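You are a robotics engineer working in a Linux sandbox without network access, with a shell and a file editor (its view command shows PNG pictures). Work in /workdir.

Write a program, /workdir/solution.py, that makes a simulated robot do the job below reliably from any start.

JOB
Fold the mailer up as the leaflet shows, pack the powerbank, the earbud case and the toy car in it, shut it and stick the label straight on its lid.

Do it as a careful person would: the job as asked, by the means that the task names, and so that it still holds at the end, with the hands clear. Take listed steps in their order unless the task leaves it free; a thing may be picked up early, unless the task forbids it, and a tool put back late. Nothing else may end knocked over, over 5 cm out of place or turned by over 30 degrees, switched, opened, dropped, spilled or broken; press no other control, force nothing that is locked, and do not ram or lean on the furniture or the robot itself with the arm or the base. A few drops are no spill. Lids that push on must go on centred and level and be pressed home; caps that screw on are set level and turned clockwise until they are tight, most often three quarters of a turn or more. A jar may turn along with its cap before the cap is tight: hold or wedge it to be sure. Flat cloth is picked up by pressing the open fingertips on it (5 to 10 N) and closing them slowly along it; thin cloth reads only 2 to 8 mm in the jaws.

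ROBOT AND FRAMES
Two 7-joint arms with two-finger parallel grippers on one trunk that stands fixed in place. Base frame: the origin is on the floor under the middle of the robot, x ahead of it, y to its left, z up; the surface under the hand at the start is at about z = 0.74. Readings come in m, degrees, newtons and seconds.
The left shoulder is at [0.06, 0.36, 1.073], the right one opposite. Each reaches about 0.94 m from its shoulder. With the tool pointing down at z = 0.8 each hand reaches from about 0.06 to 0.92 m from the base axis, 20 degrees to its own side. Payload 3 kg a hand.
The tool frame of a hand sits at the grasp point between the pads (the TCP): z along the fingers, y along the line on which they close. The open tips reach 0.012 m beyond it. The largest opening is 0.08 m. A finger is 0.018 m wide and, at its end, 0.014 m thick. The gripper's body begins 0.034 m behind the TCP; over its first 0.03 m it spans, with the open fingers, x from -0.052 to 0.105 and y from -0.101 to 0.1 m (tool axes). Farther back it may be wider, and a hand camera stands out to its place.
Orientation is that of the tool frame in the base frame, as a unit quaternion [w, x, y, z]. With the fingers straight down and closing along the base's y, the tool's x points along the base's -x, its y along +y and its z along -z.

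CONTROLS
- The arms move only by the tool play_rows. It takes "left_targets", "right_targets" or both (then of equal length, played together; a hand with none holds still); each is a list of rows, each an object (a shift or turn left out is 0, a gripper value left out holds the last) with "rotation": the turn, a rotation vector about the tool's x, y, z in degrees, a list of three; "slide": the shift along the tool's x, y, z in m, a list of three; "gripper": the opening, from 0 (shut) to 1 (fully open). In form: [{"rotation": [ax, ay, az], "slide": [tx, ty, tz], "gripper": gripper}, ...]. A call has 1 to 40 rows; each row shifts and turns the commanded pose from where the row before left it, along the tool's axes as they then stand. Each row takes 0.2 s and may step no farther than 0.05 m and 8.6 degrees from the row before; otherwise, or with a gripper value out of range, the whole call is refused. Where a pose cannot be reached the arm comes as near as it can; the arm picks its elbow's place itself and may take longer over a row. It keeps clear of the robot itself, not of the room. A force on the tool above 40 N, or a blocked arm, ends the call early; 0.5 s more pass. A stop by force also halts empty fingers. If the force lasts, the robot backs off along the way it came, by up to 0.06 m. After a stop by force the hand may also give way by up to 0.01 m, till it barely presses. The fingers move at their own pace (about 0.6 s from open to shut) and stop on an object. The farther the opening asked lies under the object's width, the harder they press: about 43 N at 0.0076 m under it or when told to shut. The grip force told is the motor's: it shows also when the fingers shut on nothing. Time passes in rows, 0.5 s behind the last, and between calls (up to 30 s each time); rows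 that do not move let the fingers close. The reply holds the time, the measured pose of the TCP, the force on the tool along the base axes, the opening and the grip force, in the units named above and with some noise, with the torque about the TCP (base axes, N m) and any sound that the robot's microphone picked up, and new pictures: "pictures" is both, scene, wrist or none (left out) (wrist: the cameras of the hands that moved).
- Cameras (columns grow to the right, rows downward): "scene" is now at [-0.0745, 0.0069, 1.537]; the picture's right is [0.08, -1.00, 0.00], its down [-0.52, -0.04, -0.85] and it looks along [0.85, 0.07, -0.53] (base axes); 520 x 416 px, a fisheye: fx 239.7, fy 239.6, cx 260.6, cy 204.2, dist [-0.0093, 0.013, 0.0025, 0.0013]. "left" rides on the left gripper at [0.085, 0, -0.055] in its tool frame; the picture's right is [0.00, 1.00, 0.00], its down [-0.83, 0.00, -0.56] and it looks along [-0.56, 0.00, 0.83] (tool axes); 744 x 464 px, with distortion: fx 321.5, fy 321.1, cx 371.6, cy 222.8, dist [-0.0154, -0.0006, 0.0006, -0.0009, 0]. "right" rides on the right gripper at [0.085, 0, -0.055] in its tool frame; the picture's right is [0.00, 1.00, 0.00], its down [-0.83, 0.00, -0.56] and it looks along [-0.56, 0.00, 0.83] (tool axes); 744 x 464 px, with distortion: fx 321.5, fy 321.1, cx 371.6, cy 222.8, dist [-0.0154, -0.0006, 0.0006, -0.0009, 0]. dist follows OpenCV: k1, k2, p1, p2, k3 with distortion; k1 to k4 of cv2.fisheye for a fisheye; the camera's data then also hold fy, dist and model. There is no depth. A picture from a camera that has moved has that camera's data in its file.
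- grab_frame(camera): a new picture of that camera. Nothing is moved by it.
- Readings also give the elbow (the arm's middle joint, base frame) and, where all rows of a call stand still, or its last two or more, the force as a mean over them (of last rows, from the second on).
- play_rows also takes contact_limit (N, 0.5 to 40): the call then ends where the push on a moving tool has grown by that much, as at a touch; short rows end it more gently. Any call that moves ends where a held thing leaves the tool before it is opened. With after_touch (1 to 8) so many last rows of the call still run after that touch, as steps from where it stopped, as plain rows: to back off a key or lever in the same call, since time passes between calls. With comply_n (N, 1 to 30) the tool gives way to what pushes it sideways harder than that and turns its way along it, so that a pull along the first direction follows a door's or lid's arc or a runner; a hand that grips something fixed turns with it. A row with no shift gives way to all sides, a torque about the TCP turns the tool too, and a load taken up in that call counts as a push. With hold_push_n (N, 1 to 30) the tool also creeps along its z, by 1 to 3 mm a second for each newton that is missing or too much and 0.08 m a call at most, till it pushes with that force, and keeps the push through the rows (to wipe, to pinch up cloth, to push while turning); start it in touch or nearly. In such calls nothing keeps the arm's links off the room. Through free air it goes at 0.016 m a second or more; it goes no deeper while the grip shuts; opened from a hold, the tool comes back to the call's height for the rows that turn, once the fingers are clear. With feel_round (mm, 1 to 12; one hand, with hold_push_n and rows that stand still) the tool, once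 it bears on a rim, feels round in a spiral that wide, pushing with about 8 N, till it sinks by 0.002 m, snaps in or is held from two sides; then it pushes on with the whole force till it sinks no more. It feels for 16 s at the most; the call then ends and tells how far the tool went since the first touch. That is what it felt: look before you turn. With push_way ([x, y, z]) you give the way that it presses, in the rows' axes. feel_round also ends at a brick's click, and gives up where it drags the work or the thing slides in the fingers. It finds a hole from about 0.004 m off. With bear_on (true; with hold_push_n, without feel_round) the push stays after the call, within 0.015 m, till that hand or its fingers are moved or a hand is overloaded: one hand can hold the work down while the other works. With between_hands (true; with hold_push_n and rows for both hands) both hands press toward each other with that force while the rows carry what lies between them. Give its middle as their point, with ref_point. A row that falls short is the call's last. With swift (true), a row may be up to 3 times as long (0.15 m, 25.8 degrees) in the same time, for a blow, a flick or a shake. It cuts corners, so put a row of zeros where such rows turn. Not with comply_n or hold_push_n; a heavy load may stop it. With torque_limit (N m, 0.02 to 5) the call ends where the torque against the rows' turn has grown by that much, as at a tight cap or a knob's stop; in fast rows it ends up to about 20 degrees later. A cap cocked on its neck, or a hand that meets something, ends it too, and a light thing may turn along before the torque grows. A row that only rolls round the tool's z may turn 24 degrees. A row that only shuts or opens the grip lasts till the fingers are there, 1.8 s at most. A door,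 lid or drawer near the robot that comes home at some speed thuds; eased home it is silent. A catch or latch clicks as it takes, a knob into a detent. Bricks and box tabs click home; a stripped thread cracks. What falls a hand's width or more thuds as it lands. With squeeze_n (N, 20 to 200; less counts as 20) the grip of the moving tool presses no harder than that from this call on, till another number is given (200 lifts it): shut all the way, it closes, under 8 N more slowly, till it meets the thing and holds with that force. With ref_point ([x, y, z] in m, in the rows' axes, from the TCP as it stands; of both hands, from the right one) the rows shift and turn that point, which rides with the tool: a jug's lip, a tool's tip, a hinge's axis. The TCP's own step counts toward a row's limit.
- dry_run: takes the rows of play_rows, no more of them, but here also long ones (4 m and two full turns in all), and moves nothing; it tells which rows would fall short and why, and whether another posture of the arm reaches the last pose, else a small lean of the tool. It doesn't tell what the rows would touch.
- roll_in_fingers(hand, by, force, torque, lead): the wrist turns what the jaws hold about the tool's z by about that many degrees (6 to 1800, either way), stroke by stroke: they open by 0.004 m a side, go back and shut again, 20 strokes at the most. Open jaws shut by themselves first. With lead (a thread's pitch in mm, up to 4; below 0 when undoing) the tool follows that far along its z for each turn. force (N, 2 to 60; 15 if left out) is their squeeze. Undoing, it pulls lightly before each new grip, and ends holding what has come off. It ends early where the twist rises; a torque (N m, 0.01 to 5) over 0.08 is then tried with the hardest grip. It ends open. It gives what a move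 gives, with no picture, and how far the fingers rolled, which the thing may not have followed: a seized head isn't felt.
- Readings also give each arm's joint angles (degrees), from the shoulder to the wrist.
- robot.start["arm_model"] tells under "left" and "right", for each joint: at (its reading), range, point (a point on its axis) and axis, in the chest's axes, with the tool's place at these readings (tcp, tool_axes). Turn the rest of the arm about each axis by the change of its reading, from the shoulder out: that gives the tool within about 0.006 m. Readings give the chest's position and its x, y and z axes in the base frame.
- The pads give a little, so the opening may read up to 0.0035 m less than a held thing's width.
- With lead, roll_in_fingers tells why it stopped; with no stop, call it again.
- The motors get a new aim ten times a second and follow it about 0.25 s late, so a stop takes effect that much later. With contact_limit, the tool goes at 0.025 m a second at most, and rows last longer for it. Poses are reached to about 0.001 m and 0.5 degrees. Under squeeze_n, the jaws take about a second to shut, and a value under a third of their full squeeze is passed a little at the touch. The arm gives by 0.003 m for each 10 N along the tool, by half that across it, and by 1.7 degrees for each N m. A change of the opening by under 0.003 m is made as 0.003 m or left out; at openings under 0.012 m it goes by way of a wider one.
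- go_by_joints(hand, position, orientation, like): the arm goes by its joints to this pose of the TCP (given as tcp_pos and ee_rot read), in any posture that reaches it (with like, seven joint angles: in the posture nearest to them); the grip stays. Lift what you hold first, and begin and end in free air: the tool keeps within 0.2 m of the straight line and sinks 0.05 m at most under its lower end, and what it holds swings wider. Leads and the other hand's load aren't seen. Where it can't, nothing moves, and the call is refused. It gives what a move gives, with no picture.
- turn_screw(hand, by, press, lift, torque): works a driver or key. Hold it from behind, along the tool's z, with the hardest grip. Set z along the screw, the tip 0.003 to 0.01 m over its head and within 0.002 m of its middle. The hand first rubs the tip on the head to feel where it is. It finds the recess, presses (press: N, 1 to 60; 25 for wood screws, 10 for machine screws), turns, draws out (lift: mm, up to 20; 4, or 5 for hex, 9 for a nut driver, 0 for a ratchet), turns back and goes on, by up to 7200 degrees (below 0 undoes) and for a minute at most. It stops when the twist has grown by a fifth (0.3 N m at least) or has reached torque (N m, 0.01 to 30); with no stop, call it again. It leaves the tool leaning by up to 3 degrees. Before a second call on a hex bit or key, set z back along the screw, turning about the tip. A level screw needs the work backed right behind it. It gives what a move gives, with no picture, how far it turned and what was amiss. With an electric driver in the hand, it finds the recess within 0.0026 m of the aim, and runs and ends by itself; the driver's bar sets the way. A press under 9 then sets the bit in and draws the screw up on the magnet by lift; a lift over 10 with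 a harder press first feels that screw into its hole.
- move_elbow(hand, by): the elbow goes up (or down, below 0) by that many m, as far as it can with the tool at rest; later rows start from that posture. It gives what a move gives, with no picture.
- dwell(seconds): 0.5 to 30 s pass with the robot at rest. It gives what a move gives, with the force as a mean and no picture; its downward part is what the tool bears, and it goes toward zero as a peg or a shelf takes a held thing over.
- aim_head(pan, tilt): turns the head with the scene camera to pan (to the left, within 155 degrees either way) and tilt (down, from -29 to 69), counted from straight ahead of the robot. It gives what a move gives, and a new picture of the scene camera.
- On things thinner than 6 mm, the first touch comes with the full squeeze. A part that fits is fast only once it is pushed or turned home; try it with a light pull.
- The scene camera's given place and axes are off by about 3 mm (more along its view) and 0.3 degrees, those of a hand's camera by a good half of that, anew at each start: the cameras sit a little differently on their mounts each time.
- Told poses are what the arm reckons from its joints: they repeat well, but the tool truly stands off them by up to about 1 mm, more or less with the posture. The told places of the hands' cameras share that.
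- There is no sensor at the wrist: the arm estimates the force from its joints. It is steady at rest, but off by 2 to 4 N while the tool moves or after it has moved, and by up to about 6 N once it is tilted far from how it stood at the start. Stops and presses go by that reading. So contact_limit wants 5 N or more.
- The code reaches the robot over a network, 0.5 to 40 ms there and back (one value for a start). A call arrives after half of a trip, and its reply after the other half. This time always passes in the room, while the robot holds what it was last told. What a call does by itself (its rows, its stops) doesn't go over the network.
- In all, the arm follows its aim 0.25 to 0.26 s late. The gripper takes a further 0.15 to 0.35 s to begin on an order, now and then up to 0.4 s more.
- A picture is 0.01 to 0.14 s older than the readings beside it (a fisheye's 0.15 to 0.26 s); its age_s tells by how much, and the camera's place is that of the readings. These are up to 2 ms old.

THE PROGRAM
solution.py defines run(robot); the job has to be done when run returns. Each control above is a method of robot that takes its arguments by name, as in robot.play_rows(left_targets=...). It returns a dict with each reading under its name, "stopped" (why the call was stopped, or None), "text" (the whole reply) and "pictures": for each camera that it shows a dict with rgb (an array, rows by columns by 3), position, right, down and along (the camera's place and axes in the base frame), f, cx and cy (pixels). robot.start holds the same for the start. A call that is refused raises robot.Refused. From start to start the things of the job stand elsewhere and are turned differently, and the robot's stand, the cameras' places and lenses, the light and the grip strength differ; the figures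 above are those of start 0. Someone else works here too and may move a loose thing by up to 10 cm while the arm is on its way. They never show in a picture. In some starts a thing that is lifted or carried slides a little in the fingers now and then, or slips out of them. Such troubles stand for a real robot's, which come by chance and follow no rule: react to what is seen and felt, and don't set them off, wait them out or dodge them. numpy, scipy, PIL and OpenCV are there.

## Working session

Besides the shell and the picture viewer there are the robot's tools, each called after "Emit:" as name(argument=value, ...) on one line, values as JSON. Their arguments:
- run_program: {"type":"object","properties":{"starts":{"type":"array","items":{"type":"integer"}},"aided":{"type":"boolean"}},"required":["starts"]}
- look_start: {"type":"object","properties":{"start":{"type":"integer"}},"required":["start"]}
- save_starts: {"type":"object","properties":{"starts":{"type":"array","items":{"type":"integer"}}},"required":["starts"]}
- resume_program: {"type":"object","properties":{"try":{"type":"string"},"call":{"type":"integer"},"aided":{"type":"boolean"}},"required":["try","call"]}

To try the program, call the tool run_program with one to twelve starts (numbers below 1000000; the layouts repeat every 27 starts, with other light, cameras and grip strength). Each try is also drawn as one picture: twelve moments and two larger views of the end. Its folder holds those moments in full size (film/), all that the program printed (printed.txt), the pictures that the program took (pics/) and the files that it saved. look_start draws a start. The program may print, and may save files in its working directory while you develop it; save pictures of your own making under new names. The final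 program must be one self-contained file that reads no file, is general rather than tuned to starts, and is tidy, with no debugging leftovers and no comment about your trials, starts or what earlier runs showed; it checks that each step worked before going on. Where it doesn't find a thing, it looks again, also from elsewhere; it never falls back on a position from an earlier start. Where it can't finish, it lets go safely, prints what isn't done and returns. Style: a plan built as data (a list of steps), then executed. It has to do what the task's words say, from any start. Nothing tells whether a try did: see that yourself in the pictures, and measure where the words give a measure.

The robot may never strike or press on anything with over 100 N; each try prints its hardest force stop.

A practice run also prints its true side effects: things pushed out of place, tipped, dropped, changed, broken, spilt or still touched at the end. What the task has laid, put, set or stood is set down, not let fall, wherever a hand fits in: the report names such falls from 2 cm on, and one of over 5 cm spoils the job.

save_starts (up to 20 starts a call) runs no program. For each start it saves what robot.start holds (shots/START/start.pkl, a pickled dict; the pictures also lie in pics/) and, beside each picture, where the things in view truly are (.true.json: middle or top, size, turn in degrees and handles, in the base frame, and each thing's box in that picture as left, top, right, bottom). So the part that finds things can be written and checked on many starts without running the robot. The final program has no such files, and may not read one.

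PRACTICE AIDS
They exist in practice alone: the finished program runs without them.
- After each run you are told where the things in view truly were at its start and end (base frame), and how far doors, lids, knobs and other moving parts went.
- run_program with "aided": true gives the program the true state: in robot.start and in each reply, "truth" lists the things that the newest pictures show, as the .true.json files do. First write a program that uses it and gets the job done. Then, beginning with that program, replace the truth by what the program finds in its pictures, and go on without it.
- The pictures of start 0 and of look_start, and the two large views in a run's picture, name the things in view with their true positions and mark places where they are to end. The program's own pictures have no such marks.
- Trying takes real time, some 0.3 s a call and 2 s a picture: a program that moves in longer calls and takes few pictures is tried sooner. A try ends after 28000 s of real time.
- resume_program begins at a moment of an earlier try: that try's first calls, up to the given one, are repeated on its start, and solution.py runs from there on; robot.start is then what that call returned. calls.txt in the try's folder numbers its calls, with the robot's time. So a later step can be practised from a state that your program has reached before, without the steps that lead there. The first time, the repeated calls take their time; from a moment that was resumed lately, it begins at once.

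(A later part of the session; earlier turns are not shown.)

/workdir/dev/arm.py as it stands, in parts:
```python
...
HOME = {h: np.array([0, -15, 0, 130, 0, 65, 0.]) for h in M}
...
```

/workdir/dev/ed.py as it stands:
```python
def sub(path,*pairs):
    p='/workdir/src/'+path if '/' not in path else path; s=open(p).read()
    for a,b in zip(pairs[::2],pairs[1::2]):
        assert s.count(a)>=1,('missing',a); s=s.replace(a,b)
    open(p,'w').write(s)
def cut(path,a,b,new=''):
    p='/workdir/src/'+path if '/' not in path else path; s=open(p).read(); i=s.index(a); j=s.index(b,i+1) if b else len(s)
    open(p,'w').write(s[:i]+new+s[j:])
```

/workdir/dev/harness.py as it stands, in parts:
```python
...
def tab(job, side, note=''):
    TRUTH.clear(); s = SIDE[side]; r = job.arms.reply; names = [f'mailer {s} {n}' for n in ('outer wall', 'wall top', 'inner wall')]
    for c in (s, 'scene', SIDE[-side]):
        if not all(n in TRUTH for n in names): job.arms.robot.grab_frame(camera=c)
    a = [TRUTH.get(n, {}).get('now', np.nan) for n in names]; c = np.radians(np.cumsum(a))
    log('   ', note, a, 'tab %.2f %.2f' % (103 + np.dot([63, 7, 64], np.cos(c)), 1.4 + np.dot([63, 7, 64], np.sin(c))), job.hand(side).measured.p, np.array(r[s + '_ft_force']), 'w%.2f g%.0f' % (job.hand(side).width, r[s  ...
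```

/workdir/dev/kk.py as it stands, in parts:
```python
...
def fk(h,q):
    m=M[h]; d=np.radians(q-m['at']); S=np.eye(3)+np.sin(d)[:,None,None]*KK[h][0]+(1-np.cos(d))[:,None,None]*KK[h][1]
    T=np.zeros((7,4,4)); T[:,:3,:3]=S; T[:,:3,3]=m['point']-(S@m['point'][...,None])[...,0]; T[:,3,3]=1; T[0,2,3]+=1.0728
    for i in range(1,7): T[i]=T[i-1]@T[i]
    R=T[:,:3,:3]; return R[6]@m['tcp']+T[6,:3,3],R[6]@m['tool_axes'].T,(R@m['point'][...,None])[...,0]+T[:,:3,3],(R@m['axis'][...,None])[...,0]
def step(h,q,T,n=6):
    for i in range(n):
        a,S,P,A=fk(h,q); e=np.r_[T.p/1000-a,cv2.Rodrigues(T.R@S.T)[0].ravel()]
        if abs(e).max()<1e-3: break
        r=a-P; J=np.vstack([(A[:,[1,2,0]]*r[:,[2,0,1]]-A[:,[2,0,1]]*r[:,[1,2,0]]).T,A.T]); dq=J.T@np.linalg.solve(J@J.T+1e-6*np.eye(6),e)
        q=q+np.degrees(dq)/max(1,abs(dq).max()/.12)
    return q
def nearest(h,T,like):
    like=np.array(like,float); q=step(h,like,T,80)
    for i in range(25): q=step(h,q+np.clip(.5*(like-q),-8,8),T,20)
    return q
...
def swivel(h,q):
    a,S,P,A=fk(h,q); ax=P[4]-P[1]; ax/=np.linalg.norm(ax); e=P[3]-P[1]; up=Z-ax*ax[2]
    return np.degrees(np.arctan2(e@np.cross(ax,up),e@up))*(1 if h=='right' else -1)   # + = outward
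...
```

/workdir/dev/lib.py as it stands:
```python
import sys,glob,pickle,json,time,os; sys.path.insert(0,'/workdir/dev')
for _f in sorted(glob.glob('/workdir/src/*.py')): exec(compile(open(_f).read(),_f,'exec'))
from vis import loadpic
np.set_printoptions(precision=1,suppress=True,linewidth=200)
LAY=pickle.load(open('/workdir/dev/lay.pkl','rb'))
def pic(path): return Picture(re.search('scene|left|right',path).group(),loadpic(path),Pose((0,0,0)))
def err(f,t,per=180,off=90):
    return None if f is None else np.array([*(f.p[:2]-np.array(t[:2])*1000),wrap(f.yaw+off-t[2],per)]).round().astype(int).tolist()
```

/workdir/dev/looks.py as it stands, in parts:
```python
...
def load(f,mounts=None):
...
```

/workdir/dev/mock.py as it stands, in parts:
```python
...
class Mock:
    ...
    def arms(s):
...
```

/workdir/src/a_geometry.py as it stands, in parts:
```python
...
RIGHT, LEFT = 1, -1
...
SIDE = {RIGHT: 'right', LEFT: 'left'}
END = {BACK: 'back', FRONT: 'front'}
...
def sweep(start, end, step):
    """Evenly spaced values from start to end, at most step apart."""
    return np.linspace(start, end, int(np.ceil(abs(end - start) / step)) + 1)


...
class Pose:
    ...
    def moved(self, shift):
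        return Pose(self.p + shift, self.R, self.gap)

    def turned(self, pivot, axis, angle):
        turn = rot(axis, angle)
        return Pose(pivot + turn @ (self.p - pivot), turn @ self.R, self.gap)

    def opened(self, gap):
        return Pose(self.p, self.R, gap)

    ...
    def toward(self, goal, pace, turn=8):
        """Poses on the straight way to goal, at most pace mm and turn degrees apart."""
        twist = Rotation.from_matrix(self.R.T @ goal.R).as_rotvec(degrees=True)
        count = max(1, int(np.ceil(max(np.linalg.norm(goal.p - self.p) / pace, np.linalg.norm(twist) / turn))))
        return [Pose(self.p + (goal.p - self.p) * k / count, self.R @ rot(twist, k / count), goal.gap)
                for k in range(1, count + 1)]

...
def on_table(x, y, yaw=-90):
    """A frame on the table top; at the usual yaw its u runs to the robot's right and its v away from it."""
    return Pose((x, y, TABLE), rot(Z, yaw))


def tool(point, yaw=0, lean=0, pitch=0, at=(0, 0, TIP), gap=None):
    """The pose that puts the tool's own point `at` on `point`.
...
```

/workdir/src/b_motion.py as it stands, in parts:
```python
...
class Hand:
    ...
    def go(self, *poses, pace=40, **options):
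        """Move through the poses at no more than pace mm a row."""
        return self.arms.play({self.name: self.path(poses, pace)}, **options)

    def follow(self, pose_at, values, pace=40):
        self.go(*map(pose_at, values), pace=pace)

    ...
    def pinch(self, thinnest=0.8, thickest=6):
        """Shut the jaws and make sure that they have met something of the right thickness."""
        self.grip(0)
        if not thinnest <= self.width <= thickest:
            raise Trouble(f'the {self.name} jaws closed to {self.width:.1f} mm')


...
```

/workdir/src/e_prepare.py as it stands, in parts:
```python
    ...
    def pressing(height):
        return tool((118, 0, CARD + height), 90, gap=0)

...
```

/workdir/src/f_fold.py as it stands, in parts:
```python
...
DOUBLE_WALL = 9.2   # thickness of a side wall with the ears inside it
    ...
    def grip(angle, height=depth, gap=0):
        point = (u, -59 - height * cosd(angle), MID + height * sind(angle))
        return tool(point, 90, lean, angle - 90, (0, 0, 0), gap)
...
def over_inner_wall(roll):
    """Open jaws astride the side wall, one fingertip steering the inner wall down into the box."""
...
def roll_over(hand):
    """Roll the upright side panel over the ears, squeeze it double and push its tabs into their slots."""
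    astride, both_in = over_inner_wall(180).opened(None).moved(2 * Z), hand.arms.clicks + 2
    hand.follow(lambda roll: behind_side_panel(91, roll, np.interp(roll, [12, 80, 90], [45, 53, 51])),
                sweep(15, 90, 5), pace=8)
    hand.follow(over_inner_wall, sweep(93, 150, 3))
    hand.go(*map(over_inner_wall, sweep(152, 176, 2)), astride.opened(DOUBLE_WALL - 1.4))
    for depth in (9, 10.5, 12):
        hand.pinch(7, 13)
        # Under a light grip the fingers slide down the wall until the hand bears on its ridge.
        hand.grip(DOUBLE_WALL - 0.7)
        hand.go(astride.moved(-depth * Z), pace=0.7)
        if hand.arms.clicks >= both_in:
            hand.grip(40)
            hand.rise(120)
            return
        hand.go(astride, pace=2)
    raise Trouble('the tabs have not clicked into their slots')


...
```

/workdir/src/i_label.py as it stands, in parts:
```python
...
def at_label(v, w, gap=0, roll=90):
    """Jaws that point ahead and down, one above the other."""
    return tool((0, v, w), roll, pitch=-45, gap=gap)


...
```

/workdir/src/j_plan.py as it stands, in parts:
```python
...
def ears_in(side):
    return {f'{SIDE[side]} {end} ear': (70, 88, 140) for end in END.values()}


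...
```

Emit:
resume_program(try="061_start0", call=204, aided=true)

```text
start 0: the program ran to its end; ended at 447 s after 17 calls; force stops 0; side effects: post box left front ear is still touched; post box left back ear is still touched; post box right side is still touched; post box right inner is still touched; post box right roll is still touched; picture: runs/062_start0/film.png
truly, at the start (base frame, m): mailer middle [0.527, 0.054, 0.741], turned -97.0 degrees; powerbank middle [0.527, 0.433, 0.75], turned -22.0 degrees; mailer inside top [0.531, 0.054, 0.743], turned -97.0 degrees; earbud case middle [0.737, 0.475, 0.751], turned -149.0 degrees; toy car middle [0.771, 0.349, 0.752], turned 1.0 degrees; label middle [0.581, -0.261, 0.815], turned -106.0 degrees; mailer right outer wall middle [0.511, -0.08, 0.741], turned to -0.0 degrees (shut 90.0, open 0.0); mailer right back ear middle [0.601, -0.081, 0.741], turned to 0.0 degrees (shut 90.0, open 0.0); mailer right wall top middle [0.507, -0.114, 0.741], turned to 0.0 degrees (shut 90.0, open 0.0); mailer back wall middle [0.617, 0.044, 0.741], turned to -0.0 degrees (shut 90.0, open 0.0); mailer right inner wall middle [0.503, -0.149, 0.741], turned to 0.0 degrees (shut 90.0, open 0.0); mailer right front ear middle [0.424, -0.061, 0.741], turned to -0.0 degrees (shut 90.0, open 0.0); mailer front wall middle [0.437, 0.065, 0.741], turned to 0.0 degrees (shut 90.0, open 0.0); mailer right lid wing middle [0.692, -0.081, 0.741], turned to 0.0 degrees (shut 90.0, open 0.0); mailer lid middle [0.705, 0.033, 0.741], turned to -0.0 degrees (shut 90.0, open 0.0); label feeder middle [0.619, -0.271, 0.777], turned -106.0 degrees
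truly, at the end (base frame, m): mailer middle [0.511, 0.127, 0.741], turned -91.0 degrees; powerbank middle [0.569, 0.516, 0.75], turned 0.0 degrees; mailer inside top [0.515, 0.127, 0.743], turned -91.0 degrees; earbud case middle [0.737, 0.475, 0.751], turned -149.0 degrees; toy car middle [0.79, 0.395, 0.752], turned 0.0 degrees; mailer right outer wall middle [0.51, 0.024, 0.773], turned to 90.4 degrees (shut 90.0, open 0.0); mailer right inner wall middle [0.51, 0.03, 0.776], turned to 110.6 degrees (shut 90.0, open 0.0); mailer right wall top middle [0.51, 0.027, 0.806], turned to 68.8 degrees (shut 90.0, open 0.0); mailer right front ear middle [0.474, 0.027, 0.774], turned to 90.0 degrees (shut 90.0, open 0.0); mailer right back ear middle [0.547, 0.026, 0.775], turned to 90.2 degrees (shut 90.0, open 0.0); mailer left front ear middle [0.476, 0.227, 0.774], turned to 90.1 degrees (shut 90.0, open 0.0); mailer left back ear middle [0.549, 0.227, 0.775], turned to 88.8 degrees (shut 90.0, open 0.0); mailer left outer wall middle [0.513, 0.262, 0.742], turned to 0.6 degrees (shut 90.0, open 0.0); mailer left lid wing middle [0.588, 0.241, 0.862], turned to 0.1 degrees (shut 90.0, open 0.0); mailer left wall top middle [0.513, 0.297, 0.742], turned to -0.2 degrees (shut 90.0, open 0.0); mailer right lid wing middle [0.586, 0.011, 0.862], turned to 0.0 degrees (shut 90.0, open 0.0)
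truly, parts that move: mailer right outer wall turns from 90 (shut) to 0 (open) degrees: -0 at the start, -0 to 91.3 on the way, 90.4 at the end; mailer right back ear turns from 90 (shut) to 0 (open) degrees: 0 at the start, -3.9 to 169.6 on the way, 90.2 at the end; mailer right wall top turns from 90 (shut) to 0 (open) degrees: 0 at the start, -0.2 to 72 on the way, 68.8 at the end; mailer back wall turns from 90 (shut) to 0 (open) degrees: -0 at the start, -0 to 91.4 on the way, 80.6 at the end; mailer right inner wall turns from 90 (shut) to 0 (open) degrees: 0 at the start, 0 to 113.5 on the way, 110.6 at the end; mailer right front ear turns from 90 (shut) to 0 (open) degrees: -0 at the start, -3 to 172 on the way, 90 at the end; mailer front wall turns from 90 (shut) to 0 (open) degrees: 0 at the start, -0.6 to 137.8 on the way, 84.6 at the end; mailer right lid wing turns from 90 (shut) to 0 (open) degrees: 0 at the start, 0 to 0.1 on the way, 0 at the end
```

```bash
cd /workdir && ./logs 30 420
```

```text
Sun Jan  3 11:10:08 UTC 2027
#### 062_start0
== x call 187 t430
    150 [88.4, 72.0, 78.3] tab 64.92 12.04 [89.8  0.5 41.3] [-1.3  1.8  0.3] w42.90 g1 clicks 0
    end [90.0, 67.8, 112.1] tab 96.41 3.04 [100.6  -0.   35.9] [ 0.2  0.1 -1.3] w9.20 g16 clicks 0
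    pinch [90.0, 67.3, 112.6] tab 96.43 3.10 [100.6  -0.2  35.9] [-0.3  1.  -1.7] w9.20 g43 clicks 0
    ease [90.1, 66.8, 113.1] tab 96.45 3.15 [100.6   0.2  35.6] [ 1.2 -0.7 -1.8] w9.20 g5 clicks 0
    push [90.3, 66.7, 112.9] tab 96.11 3.13 [100.5   0.4  34.1] [-7.3 -4.7 15.6] w9.20 g6 clicks 0
{'': None, 'nk': None, 'inside': None, 'case': None, 'right outer wall': 90.3, 'right inner wall': 112.9, 'right wall top': 66.7, 'right front ear': 90.0, 'right back ear': 90.2, 'left front ear': 89.9, 'left back ear': 88.8, 'left outer wall': 0.6, 'left lid wing': 0.1, 'left wall top': -0.2}
    up [90.1, 66.8, 113.1] tab 96.45 3.15 [100.7   0.4  34.8] [-0.9 -1.1 -1.8] w9.20 g5 clicks 0
    pinch [90.1, 66.6, 113.3] tab 96.46 3.17 [100.7   0.4  34.9] [ 0.6 -0.9 -1.9] w9.20 g43 clicks 0
    ease [90.1, 66.4, 113.5] tab 96.47 3.19 [100.6   0.3  34.9] [-0.5 -1.  -2. ] w9.20 g5 clicks 0
    push [90.4, 68.8, 110.6] tab 95.79 2.88 [100.1   0.5  34. ] [-7.2 -6.4 20.6] w9.60 g7 clicks 0
END
```

```bash
cd /workdir
cat > dev/x.py <<'E'

def trial(job, side=RIGHT):
    hand = job.hand(side)
    astride = over_inner_wall(180).opened(None).moved(2 * Z)
    hand.go(*map(over_inner_wall, sweep(152, 176, 2)), astride.opened(DOUBLE_WALL - 1.4))
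    hand.grip(0)
    hand.grip(8.5); tab(job, side, 'ease')
    low = astride.moved(-9.5 * Z)
    hand.go(low, pace=0.7); tab(job, side, 'push')
    for a in (1, 2, 3):
        hand.go(low.turned(low.p, -Y, a - .5), low.turned(low.p, -Y, a)); tab(job, side, f'lean{a}')
E
./build vision=1 truth=0 from=061_start0:187 extra=dev/x.py plan="PLAN[:]=[Step('x',trial)]"; cd dev; python3 - <<'E'
import pickle,arm,numpy as np
print(arm.RANGE.T); L=pickle.load(open('lay.pkl','rb')); print(L[0] if isinstance(L,(list,dict)) else L)
E
sed -n 1,60p arm.py | grep -n "def \|HOME"
```

```text
[[-164.  -99. -164.    6. -164.  -33. -209.]
 [ 164.   99.  164.  174.  164.  179.  119.]]
{'edge': np.float64(0.363), 'blank': (0.527, 0.054, -97.0), 'feeder': (0.619, -0.271, -106.0), 'label': (0.581, -0.261, -106.0), 'bank': (0.527, 0.433, -22.0), 'case': (0.737, 0.475, -149.0), 'car': (0.771, 0.349, 1.0)}
6:HOME = {h: np.array([0, -15, 0, 130, 0, 65, 0.]) for h in M}
7:def rod(a, t):
9:def fk(h, q):
14:def margin(q): return np.minimum(q - RANGE[:, 0], RANGE[:, 1] - q)
15:def ik(h, p, R, q, n=30):
24:def spheres(h, q):
26:    def seg(n, a, b, r, k): S.extend((n, a + (b - a) * t, r) for t in np.linspace(0, 1, k))
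32:def gap(a, b):
```

Emit:
resume_program(try="061_start0", call=204, aided=true)

```text
start 0: the program ran to its end; ended at 442 s after 12 calls; force stops 0; side effects: post box left front ear is still touched; post box left back ear is still touched; post box right side is still touched; post box right inner is still touched; post box right roll is still touched; picture: runs/063_start0/film.png
truly, at the start (base frame, m): mailer middle [0.527, 0.054, 0.741], turned -97.0 degrees; powerbank middle [0.527, 0.433, 0.75], turned -22.0 degrees; mailer inside top [0.531, 0.054, 0.743], turned -97.0 degrees; earbud case middle [0.737, 0.475, 0.751], turned -149.0 degrees; toy car middle [0.771, 0.349, 0.752], turned 1.0 degrees; label middle [0.581, -0.261, 0.815], turned -106.0 degrees; mailer right outer wall middle [0.511, -0.08, 0.741], turned to -0.0 degrees (shut 90.0, open 0.0); mailer right back ear middle [0.601, -0.081, 0.741], turned to 0.0 degrees (shut 90.0, open 0.0); mailer right wall top middle [0.507, -0.114, 0.741], turned to 0.0 degrees (shut 90.0, open 0.0); mailer back wall middle [0.617, 0.044, 0.741], turned to -0.0 degrees (shut 90.0, open 0.0); mailer right inner wall middle [0.503, -0.149, 0.741], turned to 0.0 degrees (shut 90.0, open 0.0); mailer right front ear middle [0.424, -0.061, 0.741], turned to -0.0 degrees (shut 90.0, open 0.0); mailer front wall middle [0.437, 0.065, 0.741], turned to 0.0 degrees (shut 90.0, open 0.0); mailer right lid wing middle [0.692, -0.081, 0.741], turned to 0.0 degrees (shut 90.0, open 0.0); mailer lid middle [0.705, 0.033, 0.741], turned to -0.0 degrees (shut 90.0, open 0.0); label feeder middle [0.619, -0.271, 0.777], turned -106.0 degrees
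truly, at the end (base frame, m): mailer middle [0.511, 0.126, 0.741], turned -90.0 degrees; mailer inside top [0.515, 0.126, 0.743], turned -90.0 degrees; earbud case middle [0.737, 0.475, 0.751], turned -149.0 degrees; toy car middle [0.79, 0.395, 0.752], turned 0.0 degrees; label middle [0.581, -0.261, 0.815], turned -106.0 degrees; mailer right outer wall middle [0.51, 0.023, 0.773], turned to 90.4 degrees (shut 90.0, open 0.0); mailer right inner wall middle [0.511, 0.03, 0.775], turned to 106.1 degrees (shut 90.0, open 0.0); mailer right wall top middle [0.51, 0.027, 0.805], turned to 74.1 degrees (shut 90.0, open 0.0); mailer right front ear middle [0.474, 0.027, 0.774], turned to 90.1 degrees (shut 90.0, open 0.0); mailer right back ear middle [0.547, 0.026, 0.775], turned to 90.1 degrees (shut 90.0, open 0.0); mailer left front ear middle [0.475, 0.227, 0.774], turned to 89.8 degrees (shut 90.0, open 0.0); mailer left back ear middle [0.548, 0.227, 0.775], turned to 88.8 degrees (shut 90.0, open 0.0); mailer left outer wall middle [0.512, 0.261, 0.742], turned to 0.7 degrees (shut 90.0, open 0.0); mailer left lid wing middle [0.587, 0.241, 0.862], turned to 0.1 degrees (shut 90.0, open 0.0); mailer right lid wing middle [0.585, 0.011, 0.862], turned to 0.0 degrees (shut 90.0, open 0.0); mailer front wall middle [0.449, 0.127, 0.773], turned to 83.5 degrees (shut 90.0, open 0.0)
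truly, parts that move: mailer right outer wall turns from 90 (shut) to 0 (open) degrees: -0 at the start, -0 to 90.4 on the way, 90.4 at the end; mailer right back ear turns from 90 (shut) to 0 (open) degrees: 0 at the start, 0 to 90.3 on the way, 90.1 at the end; mailer right wall top turns from 90 (shut) to 0 (open) degrees: 0 at the start, 0 to 74.1 on the way, 74.1 at the end; mailer back wall turns from 90 (shut) to 0 (open) degrees: -0 at the start, -0 to 81.3 on the way, 81.3 at the end; mailer right inner wall turns from 90 (shut) to 0 (open) degrees: 0 at the start, 0 to 112.5 on the way, 106.1 at the end; mailer right front ear turns from 90 (shut) to 0 (open) degrees: -0 at the start, -0 to 90.2 on the way, 90.1 at the end; mailer front wall turns from 90 (shut) to 0 (open) degrees: 0 at the start, 0 to 84.4 on the way, 83.5 at the end; mailer right lid wing turns from 90 (shut) to 0 (open) degrees: 0 at the start, 0 to 0 on the way, 0 at the end
```

```bash
cd /workdir && ./logs 30 220
```

```text
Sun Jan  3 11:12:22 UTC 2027
#### 063_start0
== x call 187 t430
    ease [90.0, 67.5, 112.5] tab 96.53 3.08 [100.9  -0.1  35.1] [ 0.4 -1.3 -0.7] w9.20 g5 clicks 0
    push [90.4, 67.3, 112.1] tab 95.86 3.06 [100.5   0.2  34. ] [-6.3 -4.8 16.8] w9.60 g6 clicks 0
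    lean1 [90.4, 69.6, 110.3] tab 96.32 2.79 [100.6   0.4  33.8] [-5.9 -6.2 16.6] w9.20 g5 clicks 0
    lean2 [90.4, 72.0, 108.1] tab 96.45 2.52 [100.7   0.4  33.6] [-5.9 -6.3 15.9] w9.20 g6 clicks 0
    lean3 [90.4, 74.1, 106.1] tab 96.48 2.27 [100.6   0.5  33.2] [-5.5 -6.5 16.2] w9.60 g7 clicks 0
END
```

```bash
cd /workdir/dev && cat > t.py <<'E'
from ed import *
sub('f_fold.py', """    for depth in (9, 10.5, 12):
        hand.pinch(7, 13)
        # Under a light grip the fingers slide down the wall until the hand bears on its ridge.
        hand.grip(DOUBLE_WALL - 0.7)
        hand.go(astride.moved(-depth * Z), pace=0.7)
""", """    for depth in (10, 11.5, 13):
        # Under a light grip the fingers slide down until the hand bears on the ridge; leaning in rolls that down.
        low = astride.moved(-depth * Z)
        hand.pinch(7, 13)
        hand.grip(DOUBLE_WALL - 0.7)
        hand.go(low, pace=0.7)
        if hand.arms.clicks < both_in:
            hand.follow(partial(low.turned, low.p, -Y), sweep(0.5, 6, 0.5))
""")
sub('j_plan.py', """    return {f'{SIDE[side]} {end} ear': (70, 88, 140) for end in END.values()}""",
"""    return {f'{SIDE[side]} front ear': (70, 88, 175), f'{SIDE[side]} back ear': (70, 88, 175),
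            'front wall': (40, 62, 120), 'back wall': (35, 54, 120)}""")
E
python3 t.py; cat > lp.py <<'E'
from kk import *
LAY=pickle.load(open('lay.pkl','rb'))
def with_swivel(h,T,q,goal):
    for i in range(200):
        s=swivel(h,q)
        if abs(s-goal)<1: break
        a,S,P,A=fk(h,q); J=np.vstack([np.cross(A,a-P).T,A.T]); n=np.linalg.svd(J)[2][-1]
        if (swivel(h,q+.1*n)-s)*(goal-s)<0: n=-n
        q=step(h,q+2*n,T)
    return q
def run(h,q,poses):
    Q=[]
    for T in poses: q=step(h,q,T,12); Q.append(q)
    return np.array(Q)
def path(ps):
    o=[ps[0]]
    for p in ps[1:]: o+=o[-1].toward(p,25,6)
    return o
def margin(Q):
    m=np.minimum(Q-arm.RANGE[:,0],arm.RANGE[:,1]-Q); m[:,3]=99; i,j=np.unravel_index(m.argmin(),m.shape)
    return m[i,j],j+1,Q[:,3].max(),max(fk('right',q)[2][3][1] for q in Q[::3])*1000
if __name__=='__main__':
  for k in sorted(range(27),key=lambda k:LAY[k]['label'][0]):
    x,y,a=LAY[k]['label']; F=on_table(x*1000,y*1000,a); B=on_table(520,np.clip(y*1000+430,20,216)); T0=on_table(x*1000,y*1000)*tool((0,30,170),pitch=10)
    q0=nearest('right',T0,arm.HOME['right']); out=[]
    for roll in (90,-90):
      for sw in (20,40,60):
        ps=[T0]+[F*at_label(v,w,roll=roll) for v,w in ((-50,150),(-55,78),(-24,86),(-20,110),(0,190))]+[B*at_label(v,w,roll=roll) for v,w in ((-10,190),(-23,76),(-60,82))]
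        m=margin(run('right',with_swivel('right',T0,q0,sw),path(ps))); out.append('%4d:%d %3d%5d'%m)
    print('%2d %4d %4d %4d'%(k,x*1000,y*1000,a),*out,sep=' |')
E
python3 lp.py
```

```text
22  428 -459 -127 |  22:5 175 -173 |  24:5 177 -150 |  -4:1 179 -340 | -47:6 182 -199 |-118:7 177 -161 | -95:7 180 -389
 1  468 -353  -94 |   1:5 169 -138 |   4:5 171  -95 |   4:5 174 -331 | -38:6 181  -87 | -39:6 181 -110 | -90:7 175 -368
24  523 -315  -99 | -21:6 170  -76 |  18:5 161 -100 |  17:5 164 -294 | -39:6 168 -141 | -21:7 172  -58 | -93:7 165 -309
26  537 -220 -111 |  41:2 151 -201 |  21:3 152  -75 |  34:2 153 -220 |-121:7 152 -178 |-118:7 151 -199 |-109:7 153 -216
 8  560 -400  -96 | -10:5 149 -322 |   8:5 153 -330 |  11:5 157 -377 | -42:6 163 -209 | -33:6 166 -185 | -92:7 158 -401
25  570 -261  -58 | -13:5 145 -221 |  10:5 144 -248 |  22:5 148 -274 | -40:6 161 -106 | -32:6 160  -90 | -87:7 149 -283
16  571 -410  -90 | -12:5 146 -327 |   6:5 149 -343 |  12:5 153 -393 | -43:6 162 -218 | -33:6 165 -189 | -91:7 154 -414
15  573 -382  -81 | -13:5 146 -305 |   6:5 147 -329 |  14:5 151 -372 | -42:6 163 -192 | -32:6 164 -167 | -90:7 153 -390
 0  581 -261 -106 |  36:5 146 -218 |  35:5 148 -239 |  32:5 151 -255 | -58:7 158  -63 |-117:7 146 -217 | -98:7 151 -252
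 6  597 -200 -106 |  46:5 141 -180 |  39:2 142 -202 |  32:2 144 -217 |-123:7 141 -124 |-114:7 141 -179 |-101:7 144 -212
13  612 -365 -122 |  44:5 143 -273 |  41:5 144 -304 |  37:5 146 -331 | -73:7 151  -82 |-115:7 143 -271 | -99:7 146 -328
 3  624 -397  -60 | -12:6 154 -124 | -20:6 154 -143 |  20:2 145 -406 | -44:6 149 -210 | -29:6 154 -167 | -92:7 145 -398
20  638 -330  -77 |  -6:5 135 -251 |  10:5 136 -289 |  18:5 140 -323 | -38:6 152 -152 | -21:6 153 -111 | -93:7 141 -328
 4  669 -444 -115 |  28:5 138 -279 |  29:5 138 -329 |  27:5 141 -366 |  -4:6 143  -84 |-116:7 137 -268 | -99:7 140 -364
 7  680 -468  -95 |   2:5 137 -293 |  15:5 139 -336 |  21:5 142 -384 | -35:6 143 -197 | -13:6 146 -132 | -97:7 142 -384
17  685 -296 -111 |  43:5 130 -214 |  40:5 131 -251 |  34:2 133 -279 | -35:7 141  -61 |-111:7 130 -207 | -96:7 133 -272
21  696 -432  -56 | -12:6 149 -131 |  27:2 140 -380 |  13:2 142 -420 | -45:6 141 -224 | -26:6 148 -170 | -96:7 140 -386
10  698 -248 -114 |  54:2 126 -183 |  45:2 126 -218 |  33:2 128 -243 | -58:7 135  -65 |-107:7 126 -179 | -96:7 127 -233
11  711 -378  -97 |  14:5 132 -251 |  22:5 133 -308 |  24:5 135 -347 | -13:6 139 -118 |  -8:7 142  -65 | -98:7 135 -340
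 2  713 -383  -96 |  13:5 132 -254 |  21:5 133 -311 |  23:5 135 -352 | -16:6 138 -126 |  -4:6 142  -67 | -98:7 135 -343
 5  717 -372 -118 |  46:5 131 -250 |  43:5 131 -298 |  33:2 133 -338 | -28:7 140  -69 |-109:7 131 -234 | -99:7 132 -326
12  720 -298  -58 |   0:6 138  -48 |  28:6 127 -268 |  23:2 129 -304 | -34:6 134 -123 | -16:6 137  -77 | -94:7 128 -288
14  721 -424  -85 |   6:5 134 -291 |  19:5 136 -333 |  26:5 138 -385 | -33:6 138 -186 |  -8:6 142 -119 | -98:7 138 -374
18  731 -358  -96 |  17:5 129 -233 |  24:5 130 -287 |  25:5 132 -329 |  -7:6 135  -85 | -21:7 140  -65 | -98:7 132 -324
23  735 -345  -68 |  -7:6 140  -62 |  26:6 129 -291 |  25:2 132 -336 | -33:6 133 -147 | -12:6 138  -92 | -97:7 131 -318
19  737 -409  -51 |  -5:6 145 -113 |  20:2 137 -372 |  10:2 139 -415 | -43:6 137 -216 | -22:6 144 -157 | -99:7 136 -363
 9  793 -343  -72 |   1:6 125 -258 |  27:2 126 -278 |  22:2 128 -324 | -20:6 127 -117 |   0:7 133  -50 | -99:7 127 -302
```

```bash
cd /workdir/dev && cat > t.py <<'E'
from lp import *
def al(v,w,psi,pitch=-45): return tool((0,v,w),90,-psi,pitch)
for k in (22,1,24,26,8,25,3,19):
    x,y,a=LAY[k]['label']; F=on_table(x*1000,y*1000,a); B=on_table(520,np.clip(y*1000+450,20,216)); T0=on_table(x*1000,y*1000)*tool((0,30,170),pitch=10)
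    q0=nearest('right',T0,arm.HOME['right']); out=[]
    for psi in (0,12,24):
      for sw in (40,55):
        ps=[T0,F*al(0,150,psi,-25)]+[F*al(v,w,psi) for v,w in ((-30,115),(-39,89),(-28,78),(-20,110),(30,175))]+[B*al(v,w,psi) for v,w in ((-10,175),(-23,76),(-60,82))]
        q=with_swivel('right',T0,q0,sw); m=margin(run('right',q,path(ps))); out.append('%4d:%d %3d%5d'%m)
    print('%2d %4d %4d %4d'%(k,x*1000,y*1000,a),*out,q.round(),sep=' |')
E
python3 t.py
```

```text
22  428 -459 -127 |  22:5 172  -89 |   1:1 174 -372 |  44:5 169 -132 | -11:1 170 -310 |  34:1 164  -98 | -20:1 164 -272 |[ 74. -53. -85. 141. -57.  74.  29.]
 1  468 -353  -94 |   7:5 168 -315 |   6:5 169 -339 |  20:5 168 -260 |  17:5 170 -281 |  24:3 166  -79 |  34:5 168 -232 |[-87.  53.  91. 136. -55.  73.  41.]
24  523 -315  -99 |  18:5 159 -277 |  17:5 160 -297 |  34:5 157 -234 |  31:5 159 -247 |  37:2 154 -197 |  33:2 155 -205 |[-73.  54.  85. 125. -54.  74.  43.]
26  537 -220 -111 |  36:2 149 -209 |  32:2 150 -219 |  34:2 144 -173 |  30:2 145 -180 |  29:2 138 -135 |  26:2 138 -140 |[-58.  54.  82. 119. -52.  73.  50.]
 8  560 -400  -96 |  13:5 151 -352 |  14:5 153 -383 |  21:5 153 -300 |  20:5 154 -324 |  34:5 152 -261 |  31:5 153 -276 |[-75.  55.  82. 118. -55.  77.  32.]
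25  570 -261  -58 |  23:2 143 -262 |  14:2 145 -274 |  11:5 146 -210 |  13:5 148 -222 |  11:5 150 -163 |  10:5 151 -172 |[-58.  55.  80. 114. -53.  75.  45.]
 3  624 -397  -60 |  25:2 141 -387 |  13:2 143 -409 |  20:5 142 -329 |  20:2 143 -352 |   7:5 141 -272 |   9:5 142 -293 |[-63.  57.  75. 103. -54.  79.  29.]
19  737 -409  -51 |  19:2 134 -365 |   8:2 136 -405 |  30:2 133 -323 |  18:2 135 -355 |  18:5 131 -279 |  23:5 133 -302 |[-41.  65.  65.  69. -53.  87.  19.]
```

```bash
cd /workdir && ls && wc -l src/*.py
```

```text
build
dev
last
logs
pics
runs
sheet
shots
solution.py
src
start0
sum
tr
v
  135 src/a_geometry.py
  153 src/b_motion.py
  241 src/c_vision.py
  163 src/d_mailer.py
   87 src/d_room.py
  107 src/e_job.py
  133 src/e_prepare.py
  291 src/f_fold.py
   23 src/g_pack.py
  110 src/h_shut.py
  122 src/i_label.py
   86 src/j_plan.py
 1651 total
```

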